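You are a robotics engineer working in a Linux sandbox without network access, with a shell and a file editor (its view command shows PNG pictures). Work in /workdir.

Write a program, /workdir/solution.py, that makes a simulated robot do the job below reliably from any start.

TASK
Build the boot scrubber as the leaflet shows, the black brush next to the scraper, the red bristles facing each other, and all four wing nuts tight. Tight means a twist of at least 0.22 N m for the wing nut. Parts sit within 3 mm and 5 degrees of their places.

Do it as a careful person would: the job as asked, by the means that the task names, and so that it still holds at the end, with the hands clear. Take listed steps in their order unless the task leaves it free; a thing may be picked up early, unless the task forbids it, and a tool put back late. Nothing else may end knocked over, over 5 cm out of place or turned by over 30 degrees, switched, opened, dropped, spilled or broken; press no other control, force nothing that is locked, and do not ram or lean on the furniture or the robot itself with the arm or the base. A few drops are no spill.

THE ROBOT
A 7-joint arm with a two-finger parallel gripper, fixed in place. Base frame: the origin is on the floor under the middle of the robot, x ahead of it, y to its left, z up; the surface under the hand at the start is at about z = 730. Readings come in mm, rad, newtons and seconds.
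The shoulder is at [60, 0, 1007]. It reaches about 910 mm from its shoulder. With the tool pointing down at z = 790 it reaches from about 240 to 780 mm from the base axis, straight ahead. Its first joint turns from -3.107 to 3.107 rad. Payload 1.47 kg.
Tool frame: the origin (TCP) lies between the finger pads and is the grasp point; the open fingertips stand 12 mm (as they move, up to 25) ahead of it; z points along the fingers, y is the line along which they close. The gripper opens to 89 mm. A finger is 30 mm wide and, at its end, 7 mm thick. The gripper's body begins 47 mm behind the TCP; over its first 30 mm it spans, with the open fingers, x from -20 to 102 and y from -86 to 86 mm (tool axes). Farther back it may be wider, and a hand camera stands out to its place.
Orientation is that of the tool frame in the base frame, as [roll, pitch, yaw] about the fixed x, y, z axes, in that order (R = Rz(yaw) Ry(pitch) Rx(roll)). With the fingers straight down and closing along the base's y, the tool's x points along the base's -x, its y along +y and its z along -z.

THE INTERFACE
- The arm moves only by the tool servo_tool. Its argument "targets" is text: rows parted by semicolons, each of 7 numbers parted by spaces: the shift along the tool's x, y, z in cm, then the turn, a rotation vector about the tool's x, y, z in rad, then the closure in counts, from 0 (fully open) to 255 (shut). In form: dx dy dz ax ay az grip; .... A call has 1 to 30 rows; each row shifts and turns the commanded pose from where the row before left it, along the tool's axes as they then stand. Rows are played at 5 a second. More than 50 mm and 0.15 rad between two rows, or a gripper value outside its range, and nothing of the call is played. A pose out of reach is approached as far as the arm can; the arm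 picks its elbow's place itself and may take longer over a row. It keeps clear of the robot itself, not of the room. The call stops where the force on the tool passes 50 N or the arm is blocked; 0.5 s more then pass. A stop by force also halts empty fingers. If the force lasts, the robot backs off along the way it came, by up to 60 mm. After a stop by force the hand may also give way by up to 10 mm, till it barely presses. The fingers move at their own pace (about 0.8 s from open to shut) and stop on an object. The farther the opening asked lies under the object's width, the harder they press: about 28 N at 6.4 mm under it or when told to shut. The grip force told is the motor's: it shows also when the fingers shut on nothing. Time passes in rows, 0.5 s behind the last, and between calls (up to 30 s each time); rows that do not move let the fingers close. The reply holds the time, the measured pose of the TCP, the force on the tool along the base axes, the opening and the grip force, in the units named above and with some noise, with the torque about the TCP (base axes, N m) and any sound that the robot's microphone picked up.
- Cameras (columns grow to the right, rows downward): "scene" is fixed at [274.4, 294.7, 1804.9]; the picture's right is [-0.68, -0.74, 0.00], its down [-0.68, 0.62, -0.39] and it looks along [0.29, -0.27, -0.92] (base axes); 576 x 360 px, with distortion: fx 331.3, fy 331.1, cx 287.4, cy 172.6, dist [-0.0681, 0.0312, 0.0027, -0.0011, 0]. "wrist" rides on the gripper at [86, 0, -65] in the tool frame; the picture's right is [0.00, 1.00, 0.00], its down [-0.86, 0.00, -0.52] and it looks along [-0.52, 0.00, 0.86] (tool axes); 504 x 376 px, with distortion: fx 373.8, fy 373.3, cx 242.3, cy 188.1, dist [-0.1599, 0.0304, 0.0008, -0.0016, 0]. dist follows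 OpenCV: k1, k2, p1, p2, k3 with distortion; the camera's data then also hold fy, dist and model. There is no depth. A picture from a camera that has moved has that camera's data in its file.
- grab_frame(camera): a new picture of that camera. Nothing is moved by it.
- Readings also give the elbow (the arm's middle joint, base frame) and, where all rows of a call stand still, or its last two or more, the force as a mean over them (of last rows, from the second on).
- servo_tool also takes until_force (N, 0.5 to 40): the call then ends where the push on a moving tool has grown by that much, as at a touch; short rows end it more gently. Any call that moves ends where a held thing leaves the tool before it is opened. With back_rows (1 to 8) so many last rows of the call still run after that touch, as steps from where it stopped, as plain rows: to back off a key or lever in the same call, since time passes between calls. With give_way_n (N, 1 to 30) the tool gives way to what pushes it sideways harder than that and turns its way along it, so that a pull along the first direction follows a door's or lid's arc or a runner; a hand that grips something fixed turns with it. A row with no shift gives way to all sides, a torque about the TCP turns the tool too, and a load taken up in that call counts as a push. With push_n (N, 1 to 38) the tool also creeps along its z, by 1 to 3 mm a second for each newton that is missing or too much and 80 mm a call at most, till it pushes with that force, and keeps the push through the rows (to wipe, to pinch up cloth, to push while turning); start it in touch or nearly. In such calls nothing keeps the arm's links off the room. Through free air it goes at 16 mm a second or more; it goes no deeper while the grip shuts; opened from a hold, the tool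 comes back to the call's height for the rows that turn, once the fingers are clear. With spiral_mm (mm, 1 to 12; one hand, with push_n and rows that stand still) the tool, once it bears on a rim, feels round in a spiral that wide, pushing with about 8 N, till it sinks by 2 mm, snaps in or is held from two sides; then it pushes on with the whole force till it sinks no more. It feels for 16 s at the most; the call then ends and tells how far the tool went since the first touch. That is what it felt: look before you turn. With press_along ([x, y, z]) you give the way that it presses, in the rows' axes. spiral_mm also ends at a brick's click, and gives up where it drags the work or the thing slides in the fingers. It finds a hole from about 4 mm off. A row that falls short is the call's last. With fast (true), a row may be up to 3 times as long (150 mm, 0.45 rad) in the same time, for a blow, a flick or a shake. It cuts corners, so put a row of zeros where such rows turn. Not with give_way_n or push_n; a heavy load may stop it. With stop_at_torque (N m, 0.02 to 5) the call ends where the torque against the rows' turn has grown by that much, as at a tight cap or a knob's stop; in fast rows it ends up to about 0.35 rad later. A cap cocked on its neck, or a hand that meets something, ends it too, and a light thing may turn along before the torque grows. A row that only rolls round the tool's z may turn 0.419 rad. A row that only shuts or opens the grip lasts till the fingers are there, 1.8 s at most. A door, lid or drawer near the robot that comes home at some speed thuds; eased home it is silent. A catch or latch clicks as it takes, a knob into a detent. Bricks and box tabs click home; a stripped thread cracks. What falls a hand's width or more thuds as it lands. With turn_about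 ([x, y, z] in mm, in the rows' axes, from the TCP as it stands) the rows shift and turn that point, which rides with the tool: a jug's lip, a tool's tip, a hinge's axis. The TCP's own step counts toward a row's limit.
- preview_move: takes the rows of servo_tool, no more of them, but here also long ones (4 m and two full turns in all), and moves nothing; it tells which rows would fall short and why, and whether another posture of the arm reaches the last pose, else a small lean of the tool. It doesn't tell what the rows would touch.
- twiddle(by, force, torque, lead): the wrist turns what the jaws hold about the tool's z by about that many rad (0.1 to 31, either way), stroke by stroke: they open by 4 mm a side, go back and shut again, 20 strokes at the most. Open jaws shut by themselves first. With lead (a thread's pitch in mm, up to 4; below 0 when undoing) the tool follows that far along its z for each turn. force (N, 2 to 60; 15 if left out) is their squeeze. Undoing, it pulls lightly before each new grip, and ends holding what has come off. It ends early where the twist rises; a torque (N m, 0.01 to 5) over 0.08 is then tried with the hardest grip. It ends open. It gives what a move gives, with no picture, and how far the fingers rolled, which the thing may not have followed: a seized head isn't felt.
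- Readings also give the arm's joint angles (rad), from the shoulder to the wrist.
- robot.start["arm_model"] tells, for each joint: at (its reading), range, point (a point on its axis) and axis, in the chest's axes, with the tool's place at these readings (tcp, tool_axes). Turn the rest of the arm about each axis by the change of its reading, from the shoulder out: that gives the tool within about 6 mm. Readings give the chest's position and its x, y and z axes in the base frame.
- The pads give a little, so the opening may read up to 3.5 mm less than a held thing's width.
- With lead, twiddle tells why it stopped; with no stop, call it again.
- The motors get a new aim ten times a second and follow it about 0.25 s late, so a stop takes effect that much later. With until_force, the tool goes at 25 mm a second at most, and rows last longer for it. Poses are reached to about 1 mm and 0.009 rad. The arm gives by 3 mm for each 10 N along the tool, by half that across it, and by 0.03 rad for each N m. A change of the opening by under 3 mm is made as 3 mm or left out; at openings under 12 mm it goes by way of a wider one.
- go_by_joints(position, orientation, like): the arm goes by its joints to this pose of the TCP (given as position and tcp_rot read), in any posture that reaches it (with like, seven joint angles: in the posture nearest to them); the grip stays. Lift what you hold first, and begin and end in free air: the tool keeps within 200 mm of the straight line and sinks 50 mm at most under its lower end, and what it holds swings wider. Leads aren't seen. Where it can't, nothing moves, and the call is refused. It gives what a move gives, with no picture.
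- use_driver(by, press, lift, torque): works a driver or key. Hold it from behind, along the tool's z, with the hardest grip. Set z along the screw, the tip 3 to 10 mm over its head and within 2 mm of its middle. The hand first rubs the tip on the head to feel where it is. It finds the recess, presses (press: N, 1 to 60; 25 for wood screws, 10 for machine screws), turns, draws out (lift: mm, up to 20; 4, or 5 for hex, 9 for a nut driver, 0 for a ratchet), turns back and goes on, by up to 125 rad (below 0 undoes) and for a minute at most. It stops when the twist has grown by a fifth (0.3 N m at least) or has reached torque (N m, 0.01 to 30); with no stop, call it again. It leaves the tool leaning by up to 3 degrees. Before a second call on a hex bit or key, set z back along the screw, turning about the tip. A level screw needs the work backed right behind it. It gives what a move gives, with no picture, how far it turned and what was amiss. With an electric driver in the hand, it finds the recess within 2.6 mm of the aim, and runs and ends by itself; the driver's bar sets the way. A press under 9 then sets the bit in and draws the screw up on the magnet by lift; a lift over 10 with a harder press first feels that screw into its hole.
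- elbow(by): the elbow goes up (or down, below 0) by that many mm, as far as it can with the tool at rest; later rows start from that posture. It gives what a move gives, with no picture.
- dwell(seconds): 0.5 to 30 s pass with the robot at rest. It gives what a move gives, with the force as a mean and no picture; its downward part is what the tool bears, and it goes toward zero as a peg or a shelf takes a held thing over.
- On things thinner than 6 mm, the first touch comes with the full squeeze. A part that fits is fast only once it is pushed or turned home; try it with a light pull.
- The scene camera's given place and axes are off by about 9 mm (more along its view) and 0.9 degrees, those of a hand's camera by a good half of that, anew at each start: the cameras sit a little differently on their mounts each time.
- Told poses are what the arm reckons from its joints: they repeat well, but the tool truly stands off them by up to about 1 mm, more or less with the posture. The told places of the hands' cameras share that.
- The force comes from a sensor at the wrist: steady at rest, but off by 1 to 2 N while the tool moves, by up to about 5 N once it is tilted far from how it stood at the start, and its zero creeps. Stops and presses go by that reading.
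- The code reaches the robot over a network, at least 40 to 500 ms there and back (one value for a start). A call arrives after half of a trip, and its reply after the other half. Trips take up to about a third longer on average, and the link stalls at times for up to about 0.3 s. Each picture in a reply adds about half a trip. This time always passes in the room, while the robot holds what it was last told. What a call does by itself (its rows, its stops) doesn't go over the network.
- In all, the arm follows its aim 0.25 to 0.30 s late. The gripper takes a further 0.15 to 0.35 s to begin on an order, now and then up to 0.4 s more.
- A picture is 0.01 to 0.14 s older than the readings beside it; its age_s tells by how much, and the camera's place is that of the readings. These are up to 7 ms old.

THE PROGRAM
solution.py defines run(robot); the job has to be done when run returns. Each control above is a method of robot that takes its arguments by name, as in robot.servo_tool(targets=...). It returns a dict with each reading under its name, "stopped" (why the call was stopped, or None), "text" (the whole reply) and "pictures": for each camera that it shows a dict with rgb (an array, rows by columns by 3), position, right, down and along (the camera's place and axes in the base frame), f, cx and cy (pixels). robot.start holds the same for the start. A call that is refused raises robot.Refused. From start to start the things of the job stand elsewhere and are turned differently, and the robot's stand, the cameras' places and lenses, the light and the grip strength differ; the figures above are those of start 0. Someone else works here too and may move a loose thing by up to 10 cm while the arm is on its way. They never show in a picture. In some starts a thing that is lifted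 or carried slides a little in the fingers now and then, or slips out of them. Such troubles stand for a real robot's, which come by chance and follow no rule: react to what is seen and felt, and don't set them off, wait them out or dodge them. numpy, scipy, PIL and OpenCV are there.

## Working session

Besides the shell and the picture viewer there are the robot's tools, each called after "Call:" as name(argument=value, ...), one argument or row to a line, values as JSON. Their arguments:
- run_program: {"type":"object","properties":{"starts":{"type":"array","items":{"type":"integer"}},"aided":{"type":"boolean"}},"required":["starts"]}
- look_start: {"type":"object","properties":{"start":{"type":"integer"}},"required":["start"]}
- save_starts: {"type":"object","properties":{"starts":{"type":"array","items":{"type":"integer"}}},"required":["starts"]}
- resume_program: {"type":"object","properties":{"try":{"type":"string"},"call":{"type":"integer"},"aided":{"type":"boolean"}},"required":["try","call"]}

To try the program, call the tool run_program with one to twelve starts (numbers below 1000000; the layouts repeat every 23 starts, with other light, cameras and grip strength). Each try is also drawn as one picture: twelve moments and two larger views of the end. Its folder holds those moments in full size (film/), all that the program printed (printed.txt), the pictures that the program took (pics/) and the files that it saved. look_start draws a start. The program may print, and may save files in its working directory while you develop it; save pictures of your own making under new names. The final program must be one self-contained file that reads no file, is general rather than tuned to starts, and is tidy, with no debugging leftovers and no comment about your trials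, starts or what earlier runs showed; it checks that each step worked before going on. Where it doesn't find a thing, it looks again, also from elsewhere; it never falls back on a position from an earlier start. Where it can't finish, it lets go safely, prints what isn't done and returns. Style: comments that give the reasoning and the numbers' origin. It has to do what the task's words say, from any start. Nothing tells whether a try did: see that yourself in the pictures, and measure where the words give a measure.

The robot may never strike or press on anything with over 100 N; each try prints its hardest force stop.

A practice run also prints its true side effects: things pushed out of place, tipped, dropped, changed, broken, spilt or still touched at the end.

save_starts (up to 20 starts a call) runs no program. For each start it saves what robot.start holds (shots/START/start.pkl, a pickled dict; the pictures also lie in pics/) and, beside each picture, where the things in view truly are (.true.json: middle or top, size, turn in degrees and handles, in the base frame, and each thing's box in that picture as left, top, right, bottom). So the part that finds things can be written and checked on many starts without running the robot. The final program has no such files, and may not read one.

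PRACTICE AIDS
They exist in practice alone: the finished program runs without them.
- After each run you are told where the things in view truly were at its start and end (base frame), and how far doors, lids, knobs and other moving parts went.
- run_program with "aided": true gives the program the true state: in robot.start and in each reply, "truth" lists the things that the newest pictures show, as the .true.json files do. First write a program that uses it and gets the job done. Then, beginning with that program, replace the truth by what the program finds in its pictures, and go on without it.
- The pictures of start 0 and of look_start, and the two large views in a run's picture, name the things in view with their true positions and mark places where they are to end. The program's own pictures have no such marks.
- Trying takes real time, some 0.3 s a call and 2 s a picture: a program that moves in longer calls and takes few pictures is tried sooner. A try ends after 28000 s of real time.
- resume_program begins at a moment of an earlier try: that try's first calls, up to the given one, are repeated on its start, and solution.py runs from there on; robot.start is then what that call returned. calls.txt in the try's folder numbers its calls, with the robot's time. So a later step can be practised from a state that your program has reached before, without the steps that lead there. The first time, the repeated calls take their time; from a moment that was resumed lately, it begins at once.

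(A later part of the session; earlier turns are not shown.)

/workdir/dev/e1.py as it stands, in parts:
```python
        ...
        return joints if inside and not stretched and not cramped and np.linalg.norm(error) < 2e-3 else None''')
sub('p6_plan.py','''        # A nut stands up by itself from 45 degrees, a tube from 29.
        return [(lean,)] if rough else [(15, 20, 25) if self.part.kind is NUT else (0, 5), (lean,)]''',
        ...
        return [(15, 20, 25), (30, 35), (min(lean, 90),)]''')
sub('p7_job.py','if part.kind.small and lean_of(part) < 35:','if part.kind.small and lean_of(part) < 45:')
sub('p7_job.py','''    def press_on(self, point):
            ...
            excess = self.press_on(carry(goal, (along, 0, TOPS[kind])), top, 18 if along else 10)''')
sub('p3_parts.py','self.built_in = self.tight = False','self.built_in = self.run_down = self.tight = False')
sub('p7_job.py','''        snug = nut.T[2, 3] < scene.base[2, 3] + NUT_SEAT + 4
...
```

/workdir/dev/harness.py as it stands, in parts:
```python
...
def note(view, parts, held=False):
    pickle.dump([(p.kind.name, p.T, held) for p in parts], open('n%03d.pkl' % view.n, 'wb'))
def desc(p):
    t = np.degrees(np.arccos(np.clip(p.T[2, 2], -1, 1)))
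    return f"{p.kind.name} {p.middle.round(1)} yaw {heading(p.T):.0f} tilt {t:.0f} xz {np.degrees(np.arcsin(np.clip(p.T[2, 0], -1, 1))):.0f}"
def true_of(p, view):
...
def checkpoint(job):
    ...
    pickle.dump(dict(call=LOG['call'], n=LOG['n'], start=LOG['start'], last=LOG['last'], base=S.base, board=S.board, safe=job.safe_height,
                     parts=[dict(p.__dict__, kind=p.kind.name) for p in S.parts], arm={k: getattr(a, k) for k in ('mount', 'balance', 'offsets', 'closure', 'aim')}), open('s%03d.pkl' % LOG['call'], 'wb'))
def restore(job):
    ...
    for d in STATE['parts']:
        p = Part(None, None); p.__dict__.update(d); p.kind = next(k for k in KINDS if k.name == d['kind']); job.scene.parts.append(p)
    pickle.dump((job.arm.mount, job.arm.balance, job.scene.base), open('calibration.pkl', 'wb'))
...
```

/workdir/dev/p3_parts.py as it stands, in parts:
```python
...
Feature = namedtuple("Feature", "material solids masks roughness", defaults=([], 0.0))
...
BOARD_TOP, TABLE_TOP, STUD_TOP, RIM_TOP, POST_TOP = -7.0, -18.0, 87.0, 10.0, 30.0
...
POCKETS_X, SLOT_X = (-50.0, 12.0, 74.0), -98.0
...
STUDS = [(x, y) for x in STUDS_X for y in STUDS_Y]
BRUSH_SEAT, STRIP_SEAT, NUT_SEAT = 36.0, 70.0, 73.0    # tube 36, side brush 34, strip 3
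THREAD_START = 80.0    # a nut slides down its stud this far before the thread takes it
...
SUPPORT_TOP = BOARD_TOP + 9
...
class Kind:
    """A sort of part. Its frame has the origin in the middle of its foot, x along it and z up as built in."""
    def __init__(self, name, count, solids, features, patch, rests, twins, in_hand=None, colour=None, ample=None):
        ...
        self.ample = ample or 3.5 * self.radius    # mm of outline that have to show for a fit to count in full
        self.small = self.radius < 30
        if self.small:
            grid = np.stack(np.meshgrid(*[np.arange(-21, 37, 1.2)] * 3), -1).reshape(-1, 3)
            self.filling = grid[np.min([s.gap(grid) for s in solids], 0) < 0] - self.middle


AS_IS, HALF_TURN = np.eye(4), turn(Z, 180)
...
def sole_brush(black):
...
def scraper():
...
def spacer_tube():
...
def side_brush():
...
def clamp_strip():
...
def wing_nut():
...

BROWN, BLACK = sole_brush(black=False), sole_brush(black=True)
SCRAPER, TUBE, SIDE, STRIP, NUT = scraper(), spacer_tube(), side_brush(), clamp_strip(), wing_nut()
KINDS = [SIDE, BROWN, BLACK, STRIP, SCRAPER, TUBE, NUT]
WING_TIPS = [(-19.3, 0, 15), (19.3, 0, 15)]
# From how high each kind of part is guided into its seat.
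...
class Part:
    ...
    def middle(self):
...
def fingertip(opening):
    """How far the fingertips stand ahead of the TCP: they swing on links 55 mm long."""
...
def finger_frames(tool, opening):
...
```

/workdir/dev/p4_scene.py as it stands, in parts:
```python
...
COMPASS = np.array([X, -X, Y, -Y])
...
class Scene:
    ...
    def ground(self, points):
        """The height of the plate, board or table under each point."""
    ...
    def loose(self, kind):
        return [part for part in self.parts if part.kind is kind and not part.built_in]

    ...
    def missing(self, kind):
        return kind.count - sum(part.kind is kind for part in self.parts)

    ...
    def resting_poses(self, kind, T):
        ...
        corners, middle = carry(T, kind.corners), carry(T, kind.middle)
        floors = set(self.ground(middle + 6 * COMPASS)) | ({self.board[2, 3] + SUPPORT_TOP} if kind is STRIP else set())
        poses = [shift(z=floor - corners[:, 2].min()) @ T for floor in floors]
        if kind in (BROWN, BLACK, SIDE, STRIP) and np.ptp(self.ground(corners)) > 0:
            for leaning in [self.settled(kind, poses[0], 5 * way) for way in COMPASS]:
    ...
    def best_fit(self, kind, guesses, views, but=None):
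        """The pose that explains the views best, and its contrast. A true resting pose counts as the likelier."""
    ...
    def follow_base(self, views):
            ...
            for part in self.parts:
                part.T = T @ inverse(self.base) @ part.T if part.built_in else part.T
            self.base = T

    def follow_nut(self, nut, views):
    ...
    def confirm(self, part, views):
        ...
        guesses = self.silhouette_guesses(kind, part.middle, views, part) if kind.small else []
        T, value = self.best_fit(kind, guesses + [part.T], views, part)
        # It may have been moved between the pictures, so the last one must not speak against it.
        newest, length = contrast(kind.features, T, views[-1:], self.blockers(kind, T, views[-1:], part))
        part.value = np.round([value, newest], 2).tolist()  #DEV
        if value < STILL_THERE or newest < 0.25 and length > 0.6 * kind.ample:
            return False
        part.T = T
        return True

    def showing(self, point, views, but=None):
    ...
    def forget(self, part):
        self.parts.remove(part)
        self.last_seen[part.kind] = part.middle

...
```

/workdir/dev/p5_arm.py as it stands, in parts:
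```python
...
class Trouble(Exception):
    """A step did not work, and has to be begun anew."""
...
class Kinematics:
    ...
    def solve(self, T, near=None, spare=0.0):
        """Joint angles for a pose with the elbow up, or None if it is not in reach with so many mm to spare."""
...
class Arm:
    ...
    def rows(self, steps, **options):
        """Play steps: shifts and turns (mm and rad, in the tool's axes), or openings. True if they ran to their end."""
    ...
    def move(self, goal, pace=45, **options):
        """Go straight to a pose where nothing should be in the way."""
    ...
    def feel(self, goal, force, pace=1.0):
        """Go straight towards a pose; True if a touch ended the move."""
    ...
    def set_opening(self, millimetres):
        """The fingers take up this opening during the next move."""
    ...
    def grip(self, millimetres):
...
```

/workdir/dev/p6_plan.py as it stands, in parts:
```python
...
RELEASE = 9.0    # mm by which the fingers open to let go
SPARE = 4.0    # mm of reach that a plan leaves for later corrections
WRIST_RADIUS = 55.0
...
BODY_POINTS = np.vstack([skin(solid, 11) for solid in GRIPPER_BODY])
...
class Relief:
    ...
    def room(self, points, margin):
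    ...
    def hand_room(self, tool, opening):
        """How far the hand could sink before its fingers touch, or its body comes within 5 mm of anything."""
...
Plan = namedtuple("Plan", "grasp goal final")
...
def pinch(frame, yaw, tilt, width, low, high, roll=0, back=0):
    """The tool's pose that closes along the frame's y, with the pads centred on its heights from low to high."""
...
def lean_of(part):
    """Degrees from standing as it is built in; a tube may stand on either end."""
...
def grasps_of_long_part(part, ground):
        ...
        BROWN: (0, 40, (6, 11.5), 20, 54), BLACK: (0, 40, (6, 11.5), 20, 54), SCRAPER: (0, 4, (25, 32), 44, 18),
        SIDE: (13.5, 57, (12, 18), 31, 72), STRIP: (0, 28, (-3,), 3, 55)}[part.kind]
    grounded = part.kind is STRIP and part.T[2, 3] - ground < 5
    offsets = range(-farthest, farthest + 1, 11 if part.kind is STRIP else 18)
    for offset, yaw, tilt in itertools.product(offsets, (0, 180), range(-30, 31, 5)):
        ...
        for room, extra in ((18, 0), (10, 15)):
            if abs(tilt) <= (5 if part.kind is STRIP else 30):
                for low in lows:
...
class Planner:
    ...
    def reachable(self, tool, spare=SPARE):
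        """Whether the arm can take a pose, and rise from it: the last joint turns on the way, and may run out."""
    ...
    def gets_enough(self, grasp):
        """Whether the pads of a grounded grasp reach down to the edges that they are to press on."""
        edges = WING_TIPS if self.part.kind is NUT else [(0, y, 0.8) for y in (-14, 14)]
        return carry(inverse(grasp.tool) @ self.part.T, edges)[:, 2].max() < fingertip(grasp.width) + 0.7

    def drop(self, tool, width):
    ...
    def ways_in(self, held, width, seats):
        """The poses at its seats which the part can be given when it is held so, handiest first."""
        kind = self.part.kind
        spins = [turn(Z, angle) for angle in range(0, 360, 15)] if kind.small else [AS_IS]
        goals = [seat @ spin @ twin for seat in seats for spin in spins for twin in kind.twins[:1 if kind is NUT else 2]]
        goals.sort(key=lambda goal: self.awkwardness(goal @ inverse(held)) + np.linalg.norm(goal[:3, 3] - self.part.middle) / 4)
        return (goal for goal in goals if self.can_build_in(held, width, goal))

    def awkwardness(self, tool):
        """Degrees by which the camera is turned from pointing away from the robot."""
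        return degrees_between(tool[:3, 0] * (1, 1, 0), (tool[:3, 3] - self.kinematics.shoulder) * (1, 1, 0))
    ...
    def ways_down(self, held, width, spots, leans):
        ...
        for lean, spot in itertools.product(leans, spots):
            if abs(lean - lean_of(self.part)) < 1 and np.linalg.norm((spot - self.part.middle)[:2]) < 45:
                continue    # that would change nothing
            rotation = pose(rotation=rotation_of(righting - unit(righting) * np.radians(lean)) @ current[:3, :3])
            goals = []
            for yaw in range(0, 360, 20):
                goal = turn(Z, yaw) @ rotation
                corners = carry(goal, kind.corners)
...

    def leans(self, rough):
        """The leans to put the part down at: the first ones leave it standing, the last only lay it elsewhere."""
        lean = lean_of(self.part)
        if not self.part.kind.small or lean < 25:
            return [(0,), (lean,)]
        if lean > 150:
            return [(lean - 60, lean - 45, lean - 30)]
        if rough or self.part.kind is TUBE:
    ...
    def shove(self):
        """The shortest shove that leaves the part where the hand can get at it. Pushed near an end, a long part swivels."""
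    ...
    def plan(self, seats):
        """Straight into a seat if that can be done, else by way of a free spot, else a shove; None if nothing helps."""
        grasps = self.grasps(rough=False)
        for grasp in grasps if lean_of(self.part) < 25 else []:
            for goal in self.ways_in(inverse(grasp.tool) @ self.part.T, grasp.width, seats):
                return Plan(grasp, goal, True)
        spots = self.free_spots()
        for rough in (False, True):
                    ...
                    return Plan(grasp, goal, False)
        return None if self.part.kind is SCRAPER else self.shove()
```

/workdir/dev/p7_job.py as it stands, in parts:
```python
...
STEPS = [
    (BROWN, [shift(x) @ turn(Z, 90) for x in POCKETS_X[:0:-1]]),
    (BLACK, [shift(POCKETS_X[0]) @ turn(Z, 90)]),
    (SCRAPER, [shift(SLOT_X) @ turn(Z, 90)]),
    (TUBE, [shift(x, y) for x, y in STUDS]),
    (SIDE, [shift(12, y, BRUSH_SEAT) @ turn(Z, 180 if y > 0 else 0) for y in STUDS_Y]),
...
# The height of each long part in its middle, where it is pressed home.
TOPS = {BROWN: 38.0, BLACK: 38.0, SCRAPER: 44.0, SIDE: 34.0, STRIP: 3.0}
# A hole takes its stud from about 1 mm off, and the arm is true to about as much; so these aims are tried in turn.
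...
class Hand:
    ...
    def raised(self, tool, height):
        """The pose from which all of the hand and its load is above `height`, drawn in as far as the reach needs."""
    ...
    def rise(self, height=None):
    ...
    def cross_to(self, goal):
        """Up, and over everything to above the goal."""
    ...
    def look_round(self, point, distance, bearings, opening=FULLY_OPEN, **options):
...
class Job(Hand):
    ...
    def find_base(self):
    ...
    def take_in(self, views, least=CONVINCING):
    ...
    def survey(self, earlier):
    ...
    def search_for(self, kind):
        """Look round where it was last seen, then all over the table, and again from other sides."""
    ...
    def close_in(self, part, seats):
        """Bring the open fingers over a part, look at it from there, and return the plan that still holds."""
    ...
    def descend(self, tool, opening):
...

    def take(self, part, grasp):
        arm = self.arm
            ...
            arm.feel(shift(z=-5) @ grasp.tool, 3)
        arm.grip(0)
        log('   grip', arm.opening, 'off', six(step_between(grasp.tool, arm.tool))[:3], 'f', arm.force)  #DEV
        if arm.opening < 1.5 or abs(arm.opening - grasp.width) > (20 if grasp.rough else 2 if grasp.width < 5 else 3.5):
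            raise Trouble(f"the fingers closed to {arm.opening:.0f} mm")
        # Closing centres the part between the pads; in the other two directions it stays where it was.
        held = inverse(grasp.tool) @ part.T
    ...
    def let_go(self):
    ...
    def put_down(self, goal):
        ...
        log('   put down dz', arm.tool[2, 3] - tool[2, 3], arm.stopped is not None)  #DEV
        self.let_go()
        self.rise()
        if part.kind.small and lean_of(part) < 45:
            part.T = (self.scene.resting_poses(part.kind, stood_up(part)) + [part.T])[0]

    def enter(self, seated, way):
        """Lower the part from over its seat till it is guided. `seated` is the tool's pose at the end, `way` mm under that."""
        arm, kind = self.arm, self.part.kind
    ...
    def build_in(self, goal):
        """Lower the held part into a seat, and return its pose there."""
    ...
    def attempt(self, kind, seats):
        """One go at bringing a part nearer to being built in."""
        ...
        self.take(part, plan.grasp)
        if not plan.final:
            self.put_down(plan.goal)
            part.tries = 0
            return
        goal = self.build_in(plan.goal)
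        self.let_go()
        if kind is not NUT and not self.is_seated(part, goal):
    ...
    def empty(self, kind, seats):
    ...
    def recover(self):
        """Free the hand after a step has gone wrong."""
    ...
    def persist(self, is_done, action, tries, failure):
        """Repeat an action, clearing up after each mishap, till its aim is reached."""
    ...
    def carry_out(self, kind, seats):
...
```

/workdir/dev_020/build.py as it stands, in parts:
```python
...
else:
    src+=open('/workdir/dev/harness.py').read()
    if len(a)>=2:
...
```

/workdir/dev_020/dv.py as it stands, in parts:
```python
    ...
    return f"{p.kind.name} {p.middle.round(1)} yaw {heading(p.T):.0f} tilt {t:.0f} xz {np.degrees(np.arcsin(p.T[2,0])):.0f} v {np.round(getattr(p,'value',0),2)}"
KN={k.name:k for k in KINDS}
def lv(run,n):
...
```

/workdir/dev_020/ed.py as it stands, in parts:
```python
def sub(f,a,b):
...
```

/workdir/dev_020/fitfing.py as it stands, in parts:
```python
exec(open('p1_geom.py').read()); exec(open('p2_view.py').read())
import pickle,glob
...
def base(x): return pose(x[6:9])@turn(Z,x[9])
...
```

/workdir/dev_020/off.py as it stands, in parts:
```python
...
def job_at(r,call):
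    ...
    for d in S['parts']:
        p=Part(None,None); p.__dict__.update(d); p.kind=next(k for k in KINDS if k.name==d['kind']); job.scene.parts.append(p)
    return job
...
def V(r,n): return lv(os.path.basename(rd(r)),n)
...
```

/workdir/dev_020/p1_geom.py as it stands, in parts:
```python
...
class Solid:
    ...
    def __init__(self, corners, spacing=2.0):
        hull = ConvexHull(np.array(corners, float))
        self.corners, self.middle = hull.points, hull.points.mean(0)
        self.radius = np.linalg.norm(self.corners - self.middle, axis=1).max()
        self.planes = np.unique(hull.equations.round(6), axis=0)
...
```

View /workdir/pics/t.png

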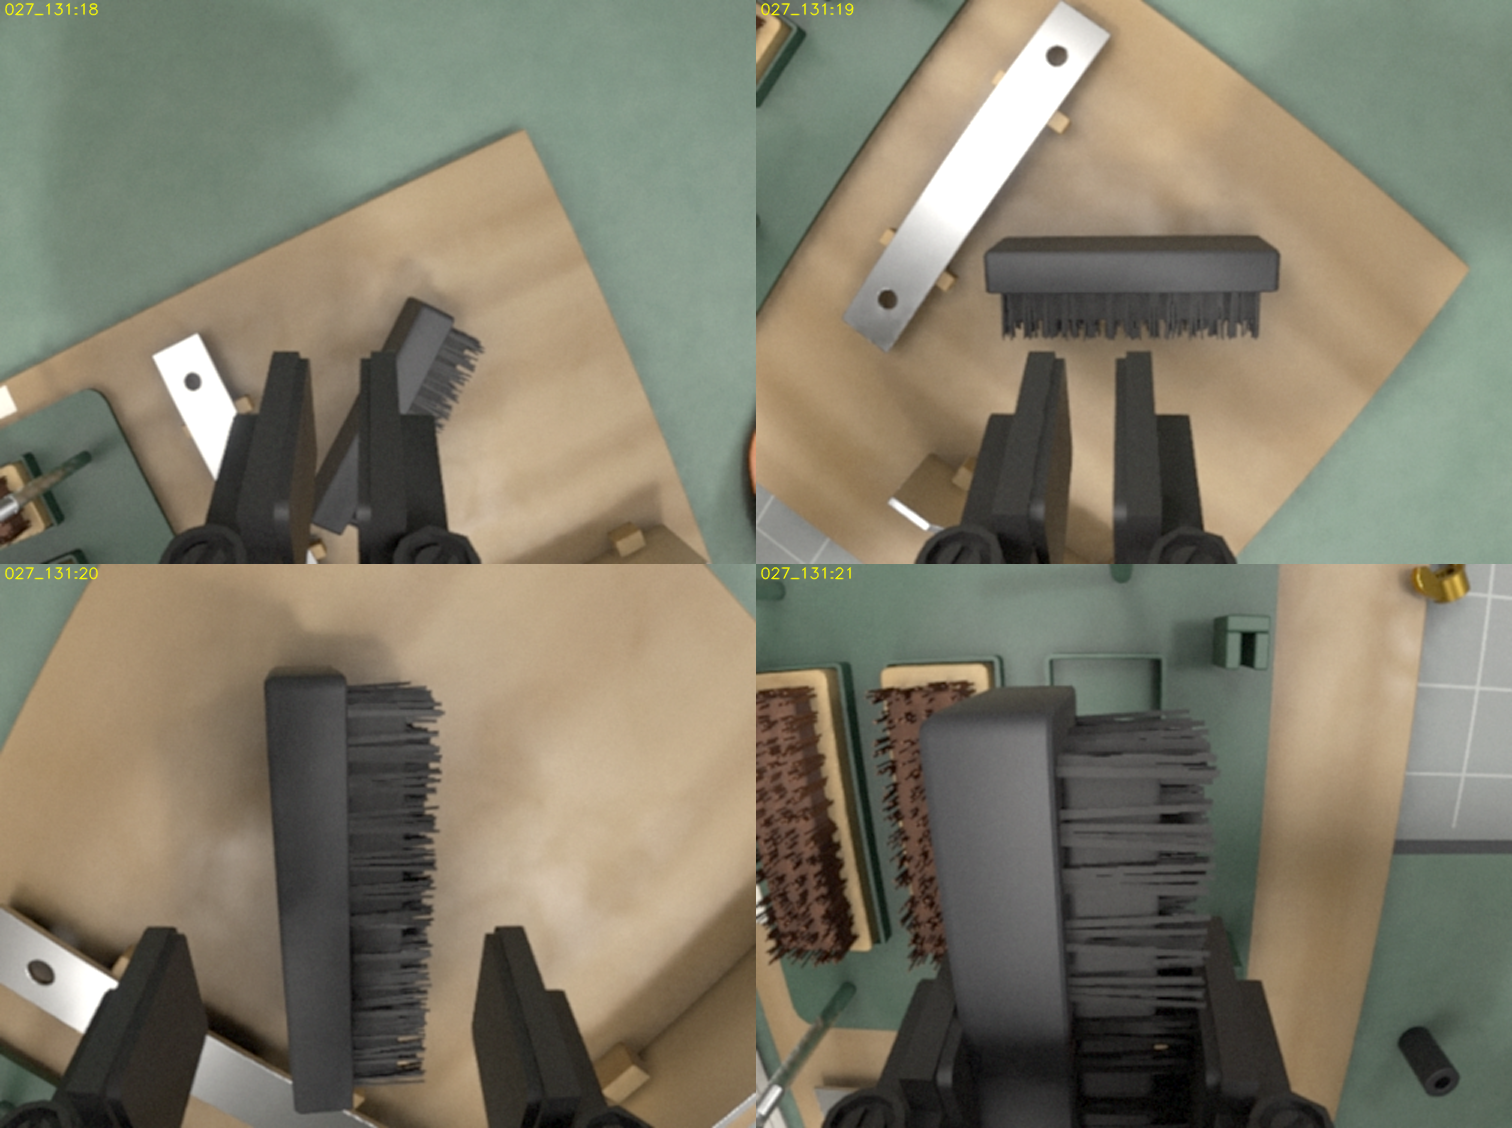

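```bash
cd /workdir/dev; cp -r /workdir/dev /workdir/dev_027; python3 - <<'E'
from off import *
v=V('027_131',19)
for t in v.truth: print(t)
E
python3 t11.py 027 | cut -c1-220
```

```text
{'name': 'black sole brush', 'centre': [705.0, -317.0, 761.0], 'size': [120.0, 40.0, 38.0], 'yaw': 128.0, 'tilt': 98, 'foot_top_z': [738.0, 783.0]}
{'name': 'brown sole brush', 'centre': [747.0, -59.0, 767.0], 'size': [120.0, 40.0, 38.0], 'yaw': -90.0, 'tilt': 0, 'foot_top_z': [748.0, 786.0]}
{'name': 'brown sole brush', 'centre': [685.0, -59.0, 767.0], 'size': [120.0, 40.0, 38.0], 'yaw': -90.0, 'tilt': 0, 'foot_top_z': [748.0, 786.0]}
{'name': 'mud scraper', 'centre': [573.0, -359.0, 766.0], 'size': [140.0, 4.0, 50.0], 'yaw': -90.0, 'tilt': 0, 'foot_top_z': [741.0, 791.0]}
{'name': 'side brush', 'centre': [698.0, 287.0, 758.0], 'size': [57.0, 184.0, 34.0], 'yaw': -90.0, 'tilt': 0, 'foot_top_z': [741.0, 775.0]}
{'name': 'clamp strip', 'centre': [698.0, 113.0, 751.0], 'size': [28.0, 180.0, 3.0], 'yaw': -90.0, 'tilt': 0, 'foot_top_z': [750.0, 753.0]}
{'name': 'side brush', 'centre': [698.0, 195.0, 758.0], 'size': [57.0, 184.0, 34.0], 'yaw': -90.0, 'tilt': 0, 'foot_top_z': [741.0, 775.0]}
{'name': 'clamp strip', 'centre': [698.0, -230.0, 751.0], 'size': [28.0, 180.0, 3.0], 'yaw': -89.0, 'tilt': 0, 'foot_top_z': [750.0, 753.0]}
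{'name': 'spacer tube', 'centre': [535.0, 321.0, 759.0], 'size': [20.0, 20.0, 36.0], 'yaw': 88.0, 'tilt': 0, 'foot_top_z': [741.0, 777.0]}
{'name': 'spacer tube', 'centre': [483.0, 275.0, 748.0], 'size': [20.0, 20.0, 36.0], 'yaw': -65.0, 'tilt': 0, 'foot_top_z': [730.0, 766.0]}
{'name': 'spacer tube', 'centre': [580.0, 189.0, 759.0], 'size': [20.0, 20.0, 36.0], 'yaw': -143.0, 'tilt': 0, 'foot_top_z': [741.0, 777.0]}
{'name': 'spacer tube', 'centre': [451.0, 83.0, 748.0], 'size': [20.0, 20.0, 36.0], 'yaw': 100.0, 'tilt': 0, 'foot_top_z': [730.0, 766.0]}
{'name': 'wing nut', 'centre': [486.0, -158.0, 739.0], 'size': [39.0, 16.0, 21.0], 'yaw': 39.0, 'tilt': 80, 'foot_top_z': [722.0, 757.0]}
{'name': 'wing nut', 'centre': [420.0, -251.0, 738.0], 'size': [39.0, 16.0, 21.0], 'yaw': 116.0, 'tilt': 90, 'foot_top_z': [730.0, 746.0]}
{'name': 'wing nut', 'centre': [424.0, -347.0, 738.0], 'size': [39.0, 16.0, 21.0], 'yaw': 31.0, 'tilt': 90, 'foot_top_z': [730.0, 746.0]}
{'name': 'wing nut', 'centre': [423.0, -419.0, 738.0], 'size': [39.0, 16.0, 21.0], 'yaw': -30.0, 'tilt': 90, 'foot_top_z': [730.0, 746.0]}
027_start116 298.0 thud | spacer tube [456.7 305.9 739.7] yaw 100 tilt 90 xz -0  | stage yaw 10 tilt -20 roll 0 w 20 38 cost 2  | dt 3 go_by [465.7, 306.9, 934.9] =>  seen 35 spacer tube [589.9 360. 739.6] yaw 174 tilt 9
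027_start116 469.1  | side brush [723.8 205.9 757.7] yaw -180 tilt 0 xz -0  | final yaw 0 tilt -0 roll -0 w 57 75 cost 30.0  | dt 2 servo [719.3, 203.3, 898.0] =>  seen 50 side brush [696.6 288.1 757.9] yaw -180 tilt 0 x
027_start116 1219.1 thud | wing nut [ 447.1 -298.5 740. ] yaw -79 tilt 0 xz -0  | final yaw -80 tilt 3 roll -0 w 3 18 cost 6  | dt 4 go_by [654.9, -236.2, 907.8] =>  found wing nut [ 598.1 -277.5 751. ] yaw 121 tilt 0 xz
027_start121 137.9 thud | black sole brush [ 778.7 -392.7 760.7] yaw 93 tilt 0 xz -0  | stage yaw -94 tilt 19 roll -20 w 44 70 cost 160.0 rough  | dt 4 go_by [668.0, -368.7, 954.8] =>  found black sole brush [ 732.2 -364
027_start121 864.7 thud | wing nut [ 448. -219.2 737.9] yaw 60 tilt 91 xz 1  | stage yaw -28 tilt 0 roll 0 w 37.6 49.6 cost 34.5 grounded  | dt 2 servo [453.0, -218.1, 951.4] =>  seen 70 wing nut [ 465.3 -359.1 738.2] ya
027_start121 911.6 thud | wing nut [ 447.6 -258.8 738.1] yaw 61 tilt 93 xz 2  | stage yaw -51 tilt 0 roll 0 w 37.64 44.64 cost 64.5 grounded  | dt 4 go_by [458.2, -225.9, 940.9] =>  found wing nut [ 389.4 -224.9 745.7] y
027_start131 146.2  | black sole brush [ 784.8 -339.7 760.8] yaw 118 tilt 0 xz 0  | final yaw -62 tilt 20 roll -0 w 40 58 cost 34.4  | dt 2 servo [755.3, -301.1, 896.0] =>  found black sole brush [ 703.4 -314.3 760.6] ya
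027_start135 405.5  | side brush [697.4 338.9 756.9] yaw -180 tilt 0 xz 0  | final yaw 180 tilt -5 roll -0 w 57 75 cost 5.0  | dt 2 servo [687.8, 333.6, 886.3] =>  found side brush [693.2 346.1 756.9] yaw -179 tilt 0 xz 
027_start137 743.2 thud | wing nut [ 447.7 -180.8 738.3] yaw -110 tilt 91 xz 0  | stage yaw -40 tilt 0 roll 0 w 37.91 49.91 cost 59.5 grounded  | dt 2 servo [456.5, -183.7, 965.6] =>  seen 63 wing nut [ 456. -311.9 738.7
027_start137 985.1  | wing nut [ 448.3 -120.5 741.2] yaw 169 tilt 0 xz 0  | final yaw -5 tilt -0 roll 0 w 3 18 cost 0  | dt 2 servo [448.9, -120.5, 896.7] =>  seen 76 wing nut [ 475.9 -396.8 739.1] yaw -97 tilt 88 xz -2 
```

```bash
cd /workdir/dev; python3 - <<'E'
from ed import sub
# ---- geometry and kinds
sub('p1_geom.py','''        self.corners, self.middle = hull.points, hull.points.mean(0)
''','''        self.corners, self.middle, self.spacing = hull.points, hull.points.mean(0), spacing
''')
sub('p3_parts.py','''        self.small = self.radius < 30
''','''        self.small = self.radius < 30
        # A part that has fallen over is a kind of its own. These are its proper kind, and its pose as such.
        self.proper, self.proper_pose = self, AS_IS
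''')
sub('p3_parts.py','''BROWN, BLACK = sole_brush(black=False), sole_brush(black=True)
SCRAPER, TUBE, SIDE, STRIP, NUT = scraper(), spacer_tube(), side_brush(), clamp_strip(), wing_nut()
KINDS = [SIDE, BROWN, BLACK, STRIP, SCRAPER, TUBE, NUT]
''','''def fallen(kind, roll, patch, features=None):
    """A long part that lies rolled over by so many degrees, in a frame that is level again."""
    length, width, height = abs(turn(X, 90 * round(roll / 90))[:3, :3] @ np.ptp(kind.corners, axis=0))
    T = shift(z=height / 2) @ turn(X, roll) @ pose(-kind.middle)

    def moved(solids):
        return [Solid(carry(T, solid.corners), solid.spacing) for solid in solids]

    features = [f._replace(solids=moved(f.solids), masks=moved(f.masks)) for f in features or kind.features]
    centred = shift(y=-np.mean([solid.middle[1] for solid in features[0].solids]))
    body = box((-length / 2, length / 2), (-width / 2, width / 2), (0, height), 4)
    variant = Kind(kind.name, kind.count, [body], features, patch, [centred, HALF_TURN @ centred], [AS_IS], ample=kind.ample)
    variant.proper, variant.proper_pose = kind, T
    return variant


BROWN, BLACK = sole_brush(black=False), sole_brush(black=True)
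SCRAPER, TUBE, SIDE, STRIP, NUT = scraper(), spacer_tube(), side_brush(), clamp_strip(), wing_nut()
SCRAPER_FACE = [plate([(-70, 0), (70, 0), (70, 44), (-70, 44)], 4)] + [
    plate([(30 * s, 38), (70 * s, 38), (70 * s, 50), (50 * s, 50)], 4) for s in (-1, 1)]
FLAT_SCRAPER = fallen(SCRAPER, -90, (140, 46, 4), [Feature("steel", SCRAPER_FACE)])
# On its side a sole brush rests on its block's edge and its bristles' tips, 8 degrees past square.
FALLEN_BRUSHES = [fallen(SIDE, 90, (162, 26, 50), SIDE.features[:1]), fallen(BROWN, 98, (109, 22, 30)), fallen(BROWN, 180, (109, 30, 15)),
                  fallen(BLACK, 98, (120, 40, 30)), fallen(BLACK, 180, (120, 42, 32))]
KINDS = [SIDE, BROWN, BLACK, *FALLEN_BRUSHES, STRIP, SCRAPER, FLAT_SCRAPER, TUBE, NUT]
''')
# ---- scene
sub('p4_scene.py','if part.kind is kind and not part.built_in]','if part.kind.proper is kind and not part.built_in]')
sub('p4_scene.py','return kind.count - sum(part.kind is kind for part in self.parts)','return kind.count - sum(part.kind.proper is kind.proper for part in self.parts)')
sub('p4_scene.py','self.last_seen[part.kind] = part.middle','self.last_seen[part.kind.proper] = part.middle')
sub('p4_scene.py','''        floors = set(self.ground(middle + 6 * COMPASS)) | ({self.board[2, 3] + SUPPORT_TOP} if kind is STRIP else set())
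''','''        supports = {STRIP: [SUPPORT_TOP], FLAT_SCRAPER: [BRISTLE_TOP]}.get(kind, [])
        floors = {*self.ground(middle + 6 * COMPASS), *(self.board[2, 3] + z for z in supports)}
''')
sub('p4_scene.py','if kind in (BROWN, BLACK, SIDE, STRIP) and np.ptp(self.ground(corners)) > 0:','if not kind.small and kind is not SCRAPER and np.ptp(self.ground(corners)) > 0:')
sub('p3_parts.py','''BRUSH_SEAT, STRIP_SEAT, NUT_SEAT =''','''BRISTLE_TOP = 38.0    # of the sole brushes in their pockets
BRUSH_SEAT, STRIP_SEAT, NUT_SEAT =''')
# ---- planner
sub('p6_plan.py','''        SIDE: (13.5, 57, (12, 18), 31, 72), STRIP: (0, 28, (-3,), 3, 55)}[part.kind]
    grounded = part.kind is STRIP and part.T[2, 3] - ground < 5
''','''        SIDE: (13.5, 57, (12, 18), 31, 72), STRIP: (0, 28, (-3,), 3, 55), FLAT_SCRAPER: (-1.5, 44, (0,), 4, 18),
    # A fallen brush is held high, so that the lower finger stays off the ground when it is rolled back.
    }.get(part.kind, (0, np.ptp(part.kind.corners[:, 1]), (23,), 34, 36))
    thin = part.kind in (STRIP, FLAT_SCRAPER)
    grounded = part.kind is FLAT_SCRAPER or thin and part.T[2, 3] - ground < 5
''')
sub('p6_plan.py','if abs(tilt) <= (5 if part.kind is STRIP else 30):','if abs(tilt) <= (5 if thin else 30):')
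sub('p6_plan.py','''        edges = WING_TIPS if self.part.kind is NUT else [(0, y, 0.8) for y in (-14, 14)]
        return carry(inverse(grasp.tool) @ self.part.T, edges)[:, 2].max() < fingertip(grasp.width) + 0.7
''','''        held = inverse(grasp.tool) @ self.part.T
        along = inverse(held)[0, 3]
        edges = WING_TIPS if self.part.kind is NUT else [(along, s * grasp.width / 2, 0.8) for s in (-1, 1)]
        return carry(held, edges)[:, 2].max() < fingertip(grasp.width) + 0.7
''')
sub('p6_plan.py','''            if abs(lean - lean_of(self.part)) < 1 and np.linalg.norm((spot - self.part.middle)[:2]) < 45:
                continue    # that would change nothing
            rotation = pose(rotation=rotation_of(righting - unit(righting) * np.radians(lean)) @ current[:3, :3])
''','''            if abs(lean - lean_of(self.part)) < 1 and np.linalg.norm((spot - self.part.middle)[:2]) < 45:
                continue    # that would change nothing
            rotation = pose(rotation=rotation_of(righting - unit(righting) * np.radians(lean)) @ current[:3, :3])
            if kind in FALLEN_BRUSHES:
                rotation = turn(X, -lean)
''')
sub('p6_plan.py','''        lean = lean_of(self.part)
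        if not self.part.kind.small or lean < 25:
''','''        lean = lean_of(self.part)
        if self.part.kind in FALLEN_BRUSHES:    # it topples onto its next face from about 40 degrees
            return [(52, 47)]
        if not self.part.kind.small or lean < 25:
''')
sub('p6_plan.py','''    def leans(self, rough):''','''    def ways_onto_brushes(self, held, width):
        """Poses for the flat scraper on the built-in brushes, its top edge beyond their ends and its weight 8 mm within."""
        goals = [self.scene.base @ shift(np.mean(POCKETS_X[:2]), 0, BRISTLE_TOP) @ turn(Z, yaw) @ shift(y=47) for yaw in (0, 180)]
        for goal in sorted(goals, key=lambda goal: abs(goal[1, 3])):
            if self.reachable(goal @ inverse(held)) and self.scoop(goal):
                yield goal

    def scoop(self, lying):
        """The tool's poses for putting a finger under that edge and lifting it, and the scraper's pose after that."""
        flat, edge = lying @ FLAT_SCRAPER.proper_pose, (0, 2, 44)
        for lean, yaw in itertools.product((40, 45, 50), (0, 180)):
            leaning = flat @ turn(X, lean)
            last = pinch(leaning, yaw, 0, 4, 30, 44)
            under = pose(carry(flat, edge) - carry(leaning, edge) - (SCOOP_OPENING / 2 - 6) * leaning[:3, 1]) @ last
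            tools = [under @ shift(z=-25), under, last]
            if self.others.hand_room(tools[0], SCOOP_OPENING) > 1 and all(map(self.reachable, tools)):
                return tools, leaning
        return None

    def leans(self, rough):''')
sub('p6_plan.py','''SPARE = 4.0 ''','''SCOOP_OPENING = 30.0    # leaves the upper fingertip 8 mm over a flat scraper whose edge the lower one is under
SPARE = 4.0 ''')
sub('p6_plan.py','''        for grasp in grasps if lean_of(self.part) < 25 else []:
            for goal in self.ways_in(inverse(grasp.tool) @ self.part.T, grasp.width, seats):
                return Plan(grasp, goal, True)
''','''        kind = self.part.kind
        for grasp in grasps if lean_of(self.part) < 25 and kind is kind.proper else []:
            for goal in self.ways_in(inverse(grasp.tool) @ self.part.T, grasp.width, seats):
                return Plan(grasp, goal, True)
        if kind is FLAT_SCRAPER:
            goals = ((grasp, goal) for grasp in grasps for goal in self.ways_onto_brushes(inverse(grasp.tool) @ self.part.T, grasp.width))
            return next((Plan(grasp, goal, False) for grasp, goal in goals), None) or self.shove()
''')
sub('p6_plan.py','return None if self.part.kind is SCRAPER else self.shove()','return None if kind is SCRAPER else self.shove()')
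# ---- job
sub('p7_job.py','TOPS = {BROWN: 38.0, BLACK: 38.0,','TOPS = {BROWN: BRISTLE_TOP, BLACK: BRISTLE_TOP,')
sub('p7_job.py','''        self.let_go()
        self.rise()
        if part.kind.small and lean_of(part) < 45:
''','''        self.let_go()
        if part.kind in FALLEN_BRUSHES:    # it leans on the lower finger, and topples as that is drawn out
            arm.move(arm.target @ shift(z=-40), 8)
            self.scene.forget(part)
        self.rise()
        if part.kind.small and lean_of(part) < 45:
''')
sub('p7_job.py','''    def enter(self, seated, way):''','''    def scoop_up(self, part):
        """Take the scraper by its faces from where it overhangs the brushes."""
        arm = self.arm
        way = Planner(self.scene, self.kinematics, part, arm.target).scoop(part.T)
        if way is None:
            raise Trouble("the hand cannot get under it")
        (behind, under, last), leaning = way
        arm.set_opening(SCOOP_OPENING)
        self.cross_to(behind)
        arm.move(self.raised(behind, part.T[2, 3] + 15))
        for tool in (behind, under):
            self.descend(tool, SCOOP_OPENING)
        arm.feel(last, 6, 3)
        self.close_on(part, SCRAPER, inverse(last) @ leaning, 4, 2)

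    def enter(self, seated, way):''')
sub('p7_job.py','''        arm.grip(0)
        log('   grip', arm.opening, 'off', six(step_between(grasp.tool, arm.tool))[:3], 'f', arm.force)  #DEV
        if arm.opening < 1.5 or abs(arm.opening - grasp.width) > (20 if grasp.rough else 2 if grasp.width < 5 else 3.5):
            raise Trouble(f"the fingers closed to {arm.opening:.0f} mm")
''','''        self.close_on(grasp.width, 20 if grasp.rough else 2 if grasp.width < 5 else 3.5)
        log('   grip', arm.opening, 'off', six(step_between(grasp.tool, arm.tool))[:3], 'f', arm.force)  #DEV
''')
sub('p7_job.py','''        self.close_on(part, SCRAPER, inverse(last) @ leaning, 4, 2)
''','''        self.close_on(4, 2)
        log('   scooped', arm.opening, 'f', arm.force)  #DEV
        part.kind, part.T = SCRAPER, leaning
        self.part, self.held, self.width, self.origin = part, inverse(last) @ leaning, arm.opening, leaning
''')
sub('p7_job.py','''    def take(self, part, grasp):''','''    def close_on(self, width, tolerance):
        self.arm.grip(0)
        if self.arm.opening < 1.5 or abs(self.arm.opening - width) > tolerance:
            raise Trouble(f"the fingers closed to {self.arm.opening:.1f} mm")

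    def take(self, part, grasp):''')
sub('p7_job.py','''        if not plan.final:
            self.put_down(plan.goal)
            part.tries = 0
            return
        goal = self.build_in(plan.goal)
''','''        goal = plan.goal
        if not plan.final:
            self.put_down(goal)
            part.tries = 0
            if part.kind is not FLAT_SCRAPER:
                return
            self.scoop_up(part)
            goal = next(Planner(scene, self.kinematics, part, self.arm.target).ways_in(self.held, self.width, seats), seats[0])
        goal = self.build_in(goal)
''')
E
cat > t2.py <<'E'
from off import *
for run in ('027_119','027_122','027_116'):
    c=[c for c in calls(run) if job_at(run,c).scene.loose(SCRAPER) and not job_at(run,c).scene.loose(BLACK)][0]
    job=job_at(run,c); sc=job.scene; p=sc.loose(SCRAPER)[0]
    p.kind=FLAT_SCRAPER
    for yaw in (90,-90,30):
        p.T=sc.board@shift(-50,-300,BOARD_TOP)@turn(Z,yaw)
        pl=Planner(sc,job.kinematics,p,job.arm.target); plan=pl.plan(job.empty(SCRAPER,STEPS[2][1]))
        print(run,yaw,type(plan).__name__, attitude(plan.grasp.tool), plan.grasp[1:], plan.goal[:3,3])
        tools,lean=pl.scoop(plan.goal)
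        for T in tools: print('   ',attitude(T),T[:3,3],job.kinematics.solve(T),pl.others.hand_room(T,30),pl.others.room(carry(T,BODY_POINTS),6), [carry(inverse(plan.goal)@f,(0,0,0)) for f in finger_frames(T,30)])
        print('   lean', lean[:3,2])
E
python3 t2.py
```

```text
027_119 90 Plan yaw -90 tilt 5 roll -0 (44, 62, np.float64(5.0), True, False) [ 655.17 -155.36  786.2 ]
    yaw 180 tilt -0 roll 45 [ 655.15 -192.23  818.15] [-0.56  1.11  0.    0.87  0.64  1.63  2.47] 26.519254013233535 35.027348086080224 [array([ 0.  , 31.04,  4.88]), array([ 0.  ,  9.83, 26.1 ])]
    yaw 180 tilt -0 roll 45 [ 655.16 -174.56  800.47] [-0.53  1.08  0.    0.98  0.66  1.56  2.44] -14.209164779600428 2.2640991441164715 [array([  0.  ,  13.36, -12.8 ]), array([ 0.  , -7.85,  8.42])]
    yaw 180 tilt -0 roll 45 [ 655.16 -169.45  825.8 ] [-0.52  1.02  0.    1.    0.66  1.58  2.46] 6.84725542148567 20.056632074662275 [array([ 0.  ,  8.25, 12.54]), array([  0.  , -12.96,  33.75])]
   lean [-0.   -0.71  0.71]
027_119 -90 Plan yaw -90 tilt 5 roll -0 (44, 62, np.float64(5.0), True, False) [655.21 -61.36 786.19]
    yaw -0 tilt 0 roll 50 [655.22 -21.75 816.57] [ 0.25  0.78 -0.    1.5  -0.88  1.29  0.7 ] 27.311802996380152 37.33682740813026 [array([ 0.  , 31.42,  3.95]), array([ 0.  , 12.14, 26.93])]
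    yaw -0 tilt 0 roll 50 [655.22 -40.91 800.5 ] [ 0.21  0.8  -0.    1.52 -0.91  1.25  0.71] -13.65701821162213 -0.7949984314101357 [array([  0.  ,  12.27, -12.12]), array([ 0.  , -7.01, 10.86])]
    yaw -0 tilt 0 roll 50 [655.21 -44.13 822.36] [ 0.21  0.76 -0.    1.53 -0.9   1.26  0.69] 3.564597626777413 21.061133984125604 [array([0.  , 9.05, 9.73]), array([  0.  , -10.23,  32.71])]
   lean [0.   0.77 0.64]
027_119 30 Plan yaw -150 tilt 0 roll -0 (44, 62, np.float64(0.0), True, False) [ 655.17 -155.36  786.2 ]
    yaw 180 tilt -0 roll 45 [ 655.15 -192.23  818.15] [-0.56  1.11  0.    0.87  0.64  1.63  2.47] 26.519254013233535 35.027348086080224 [array([ 0.  , 31.04,  4.88]), array([ 0.  ,  9.83, 26.1 ])]
    yaw 180 tilt -0 roll 45 [ 655.16 -174.56  800.47] [-0.53  1.08  0.    0.98  0.66  1.56  2.44] -14.209164779600428 2.2640991441164715 [array([  0.  ,  13.36, -12.8 ]), array([ 0.  , -7.85,  8.42])]
    yaw 180 tilt -0 roll 45 [ 655.16 -169.45  825.8 ] [-0.52  1.02  0.    1.    0.66  1.58  2.46] 6.84725542148567 20.056632074662275 [array([ 0.  ,  8.25, 12.54]), array([  0.  , -12.96,  33.75])]
   lean [-0.   -0.71  0.71]
027_122 90 Plan yaw 90 tilt 5 roll 0 (44, 62, np.float64(5.0), True, False) [654.74  89.6  786.85]
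    yaw 0 tilt 0 roll 50 [654.69 129.22 817.21] [ 0.49  1.   -0.    1.11 -0.74  1.55  0.71] 27.310032357737327 40.1927610991205 [array([-0.  , 31.42,  3.95]), array([ 0.  , 12.14, 26.93])]
    yaw 0 tilt 0 roll 50 [654.72 110.06 801.16] [ 0.46  0.98 -0.    1.18 -0.76  1.49  0.73] -13.65860855150936 -0.7982552014157136 [array([ -0.  ,  12.27, -12.12]), array([ 0.  , -7.01, 10.86])]
    yaw 0 tilt 0 roll 50 [654.71 106.85 823.01] [ 0.46  0.94 -0.    1.2  -0.76  1.51  0.71] 3.5634381338899175 21.05766629480786 [array([0.  , 9.05, 9.73]), array([  0.  , -10.23,  32.71])]
   lean [-0.    0.77  0.64]
027_122 -90 Plan yaw 90 tilt 5 roll 0 (44, 62, np.float64(5.0), True, False) [654.83  -4.4  786.93]
    yaw -180 tilt -0 roll 50 [654.85 -43.98 817.35] [-0.36  0.85  0.    1.37  0.82  1.39  2.43] 27.311651552151602 40.19935860789133 [array([ 0.  , 31.42,  3.95]), array([ 0.  , 12.14, 26.93])]
    yaw -180 tilt -0 roll 50 [654.84 -24.84 801.26] [-0.33  0.86  0.    1.41  0.84  1.34  2.41] -15.392959635575835 -0.3822404935948498 [array([  0.  ,  12.27, -12.12]), array([ 0.  , -7.01, 10.86])]
    yaw -180 tilt -0 roll 50 [654.83 -21.6  823.12] [-0.32  0.81  0.    1.42  0.84  1.36  2.44] 3.5660257749676703 21.470612917478547 [array([0.  , 9.05, 9.73]), array([  0.  , -10.23,  32.71])]
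   lean [ 0.   -0.77  0.64]
027_122 30 Plan yaw 30 tilt -0 roll 0 (44, 62, np.float64(0.0), True, False) [654.74  89.6  786.85]
    yaw 0 tilt 0 roll 50 [654.69 129.22 817.21] [ 0.49  1.   -0.    1.11 -0.74  1.55  0.71] 27.310032357737327 40.1927610991205 [array([-0.  , 31.42,  3.95]), array([ 0.  , 12.14, 26.93])]
    yaw 0 tilt 0 roll 50 [654.72 110.06 801.16] [ 0.46  0.98 -0.    1.18 -0.76  1.49  0.73] -13.65860855150936 -0.7982552014157136 [array([ -0.  ,  12.27, -12.12]), array([ 0.  , -7.01, 10.86])]
    yaw 0 tilt 0 roll 50 [654.71 106.85 823.01] [ 0.46  0.94 -0.    1.2  -0.76  1.51  0.71] 3.5634381338899175 21.05766629480786 [array([0.  , 9.05, 9.73]), array([  0.  , -10.23,  32.71])]
   lean [-0.    0.77  0.64]
027_116 90 Plan yaw -90 tilt 5 roll 0 (44, 62, np.float64(5.0), True, False) [ 652.3  -105.1   785.72]
    yaw -180 tilt 0 roll 50 [ 652.37 -144.68  816.15] [-0.51  1.03  0.    1.06  0.73  1.58  2.43] 27.31158027343247 40.20135012323942 [array([ 0.  , 31.42,  3.95]), array([ 0.  , 12.14, 26.93])]
    yaw -180 tilt 0 roll 50 [ 652.33 -125.54  800.06] [-0.48  1.01  0.    1.14  0.74  1.52  2.41] -15.392868400020234 -0.3804944646357171 [array([  0.  ,  12.27, -12.12]), array([ 0.  , -7.01, 10.86])]
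    yaw -180 tilt 0 roll 50 [ 652.33 -122.3   821.91] [-0.48  0.96  0.    1.15  0.74  1.54  2.43] 3.5661230010244935 21.47145419135768 [array([0.  , 9.05, 9.73]), array([  0.  , -10.23,  32.71])]
   lean [ 0.   -0.77  0.64]
027_116 -90 Plan yaw -90 tilt 5 roll 0 (44, 62, np.float64(5.0), True, False) [652.14 -11.1  785.64]
    yaw 0 tilt -0 roll 50 [652.08  28.53 815.99] [ 0.33  0.82 -0.    1.43 -0.83  1.36  0.72] 27.310719827304297 37.33197353625792 [array([ 0.  , 31.42,  3.95]), array([ 0.  , 12.14, 26.93])]
    yaw 0 tilt -0 roll 50 [652.11   9.36 799.94] [ 0.3   0.83 -0.    1.46 -0.86  1.31  0.73] -13.65892684227856 -0.8001329905389412 [array([  0.  ,  12.27, -12.12]), array([ 0.  , -7.01, 10.86])]
    yaw 0 tilt -0 roll 50 [652.12   6.16 821.8 ] [ 0.3   0.79 -0.    1.47 -0.85  1.33  0.71] 3.5630240183118076 21.056243923385296 [array([0.  , 9.05, 9.73]), array([ -0.  , -10.23,  32.71])]
   lean [-0.    0.77  0.64]
027_116 30 Plan yaw -150 tilt 0 roll -0 (44, 62, np.float64(0.0), True, False) [ 652.3  -105.1   785.72]
    yaw -180 tilt 0 roll 50 [ 652.37 -144.68  816.15] [-0.51  1.03  0.    1.06  0.73  1.58  2.43] 27.31158027343247 40.20135012323942 [array([ 0.  , 31.42,  3.95]), array([ 0.  , 12.14, 26.93])]
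    yaw -180 tilt 0 roll 50 [ 652.33 -125.54  800.06] [-0.48  1.01  0.    1.14  0.74  1.52  2.41] -15.392868400020234 -0.3804944646357171 [array([  0.  ,  12.27, -12.12]), array([ 0.  , -7.01, 10.86])]
    yaw -180 tilt 0 roll 50 [ 652.33 -122.3   821.91] [-0.48  0.96  0.    1.15  0.74  1.54  2.43] 3.5661230010244935 21.47145419135768 [array([0.  , 9.05, 9.73]), array([  0.  , -10.23,  32.71])]
   lean [ 0.   -0.77  0.64]
```

```bash
cd /workdir/dev; python3 - <<'E'
from ed import sub
sub('p3_parts.py','''    centred = shift(y=-np.mean([solid.middle[1] for solid in features[0].solids]))
''','''    across = np.vstack([solid.corners for solid in features[-1].solids])[:, 1]
    centred = shift(y=-(across.min() + across.max()) / 2)
''')
sub('p4_scene.py','''        T, value = self.best_fit(kind, guesses + [part.T], views, part)
''','''        T, value = self.best_fit(kind, guesses + [part.T], views, part)
        ways_up = [other for other in KINDS if other.proper is kind.proper]
        if len(ways_up) > 1 and (value < 0.9 or kind is not kind.proper):    # it may lie on another face, or the other way round
            spot = carry(T @ inverse(kind.rests[0]), (0, 0, 0))
            foot = placed(turn(Z, heading(T)), (*spot[:2], self.ground(spot)))
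            fits = [(other, *self.best_fit(other, [foot @ rest for rest in other.rests], views, part)) for other in ways_up]
            log('     ways up', round(value, 2), [round(f[2], 2) for f in fits])  #DEV
            kind, T, value = max([(kind, T, value)] + fits, key=lambda fit: fit[2] + 0.05 * (fit[0] is kind.proper))
''')
sub('p4_scene.py','''        part.T = T
        return True
''','''        part.kind, part.T = kind, T
        return True
''')
sub('harness.py','''    return f"{p.kind.name} {p.middle''','''    return f"{kname(p.kind)} {p.middle''')
sub('harness.py','''def desc(p):''','''def kname(k): return k.name + ('' if k is k.proper else '/%.0f' % (np.degrees(np.arctan2(k.proper_pose[2, 1], k.proper_pose[2, 2])) % 360))
def desc(p):''')
sub('harness.py','pickle.dump([(p.kind.name, p.T, held)','pickle.dump([(kname(p.kind), p.T, held)')
sub('harness.py','kind=p.kind.name)','kind=kname(p.kind))')
sub('harness.py','if k.name == d[','if kname(k) == d[')
sub('dv.py','def desc(p):','''def kname(k): return k.name + ('' if k is k.proper else '/%.0f' % (np.degrees(np.arctan2(k.proper_pose[2, 1], k.proper_pose[2, 2])) % 360))
def desc(p):''')
sub('dv.py','return f"{p.kind.name} {p.middle','return f"{kname(p.kind)} {p.middle')
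sub('dv.py','KN={k.name:k for k in KINDS}','KN={kname(k):k for k in KINDS}')
sub('off.py','if k.name==d[','if kname(k)==d[')
E
cat > x4.py <<'E'
def topple(self, kind, roll, where, yaw, rng):
    """Deliberately lay a part on another face, at a place in the board's frame."""
    arm, scene = self.arm, self.scene
    part = min(scene.loose(kind), key=lambda p: (p.kind is p.kind.proper, np.linalg.norm(p.middle[:2]))); part.tries = 1
    seats = self.empty(kind, dict(STEPS)[kind])
    plan = self.close_in(part, seats); self.take(part, plan.grasp); self.rise()
    planner = Planner(scene, self.kinematics, part, arm.target)
    spot = carry(scene.board, (*where, 0)); spot[2] = scene.ground(spot)
    for dy in sorted(range(-180, 180, 10), key=abs):
        goal = turn(Z, yaw + dy) @ turn(X, roll); c = carry(goal, part.kind.corners)
        goal = pose(spot - (*carry(goal, part.kind.middle)[:2], c[:, 2].min())) @ goal
        tool = goal @ inverse(self.held)
        up = max(3, 4 - planner.others.hand_room(tool, self.width + (30 if abs(roll) > 40 else 9)))
        tool = shift(z=up) @ tool
        if up < 70 and planner.reachable(tool) and planner.reachable(tool @ shift(z=-50)): break
    log('TOPPLE', desc(part), roll, 'up', up, attitude(tool))
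    self.cross_to(tool); arm.move(tool, 25)
    part.T = tool @ self.held; self.part = None
    arm.grip(self.width + (30 if abs(roll) > 40 else 9))
    arm.rows([np.r_[0, 0, -48, 0, 0, 0]]); self.rise(); scene.forget(part)
    views = self.look_round(part.middle, 245, (0, 70, -70)) + self.look_round(part.middle, 310, (0,))
    log('   pictures', [v.n for v in views], true_of(part, views[0]))
    self.search_for(kind) if kind.count == 1 else self.take_in(views[-1:])
def guarded(self, f):
    try: f()
    except (Trouble, GiveUp, ValueError) as e:
        log('TEST TROUBLE', e); self.recover()
def _b(self):
    self.persist(lambda: self.scene, lambda: self.survey(self.find_base()), 3, "the base was not found")
    rng = np.random.default_rng(int(abs(self.scene.base[:3, 3].sum() * 1000)) % 100000)
    sg = lambda: rng.choice((-1, 1))
    def free():
        return [(-30, -320), (-30, -300)][0]
    for kind, seats in STEPS[:1]:
        self.attempt(kind, seats)
        guarded(self, lambda: topple(self, BROWN, 82 * sg(), (-40, -290), 0, rng))
        if rng.random() < 0.5: guarded(self, lambda: topple(self, BROWN, 70, (-40, -290), 0, rng))
        guarded(self, lambda: self.carry_out(kind, seats))
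    guarded(self, lambda: topple(self, BLACK, 82 * sg(), (-40, -290), 0, rng))
    if rng.random() < 0.5: guarded(self, lambda: topple(self, BLACK, 70, (-40, -290), 0, rng))
    guarded(self, lambda: self.carry_out(*STEPS[1]))
    guarded(self, lambda: topple(self, SCRAPER, 35 * sg(), [(0, -280), (-290, -50)][rng.integers(2)], rng.uniform(-180, 180), rng))
    guarded(self, lambda: self.carry_out(*STEPS[2]))
    guarded(self, lambda: topple(self, SIDE, 82, (0, -290), 0, rng))
    guarded(self, lambda: self.attempt(*STEPS[4]))
    guarded(self, lambda: self.search_for(SIDE))
Job.build = _b
E
python3 build.py dev x4.py
```

```text
2258 lines
```

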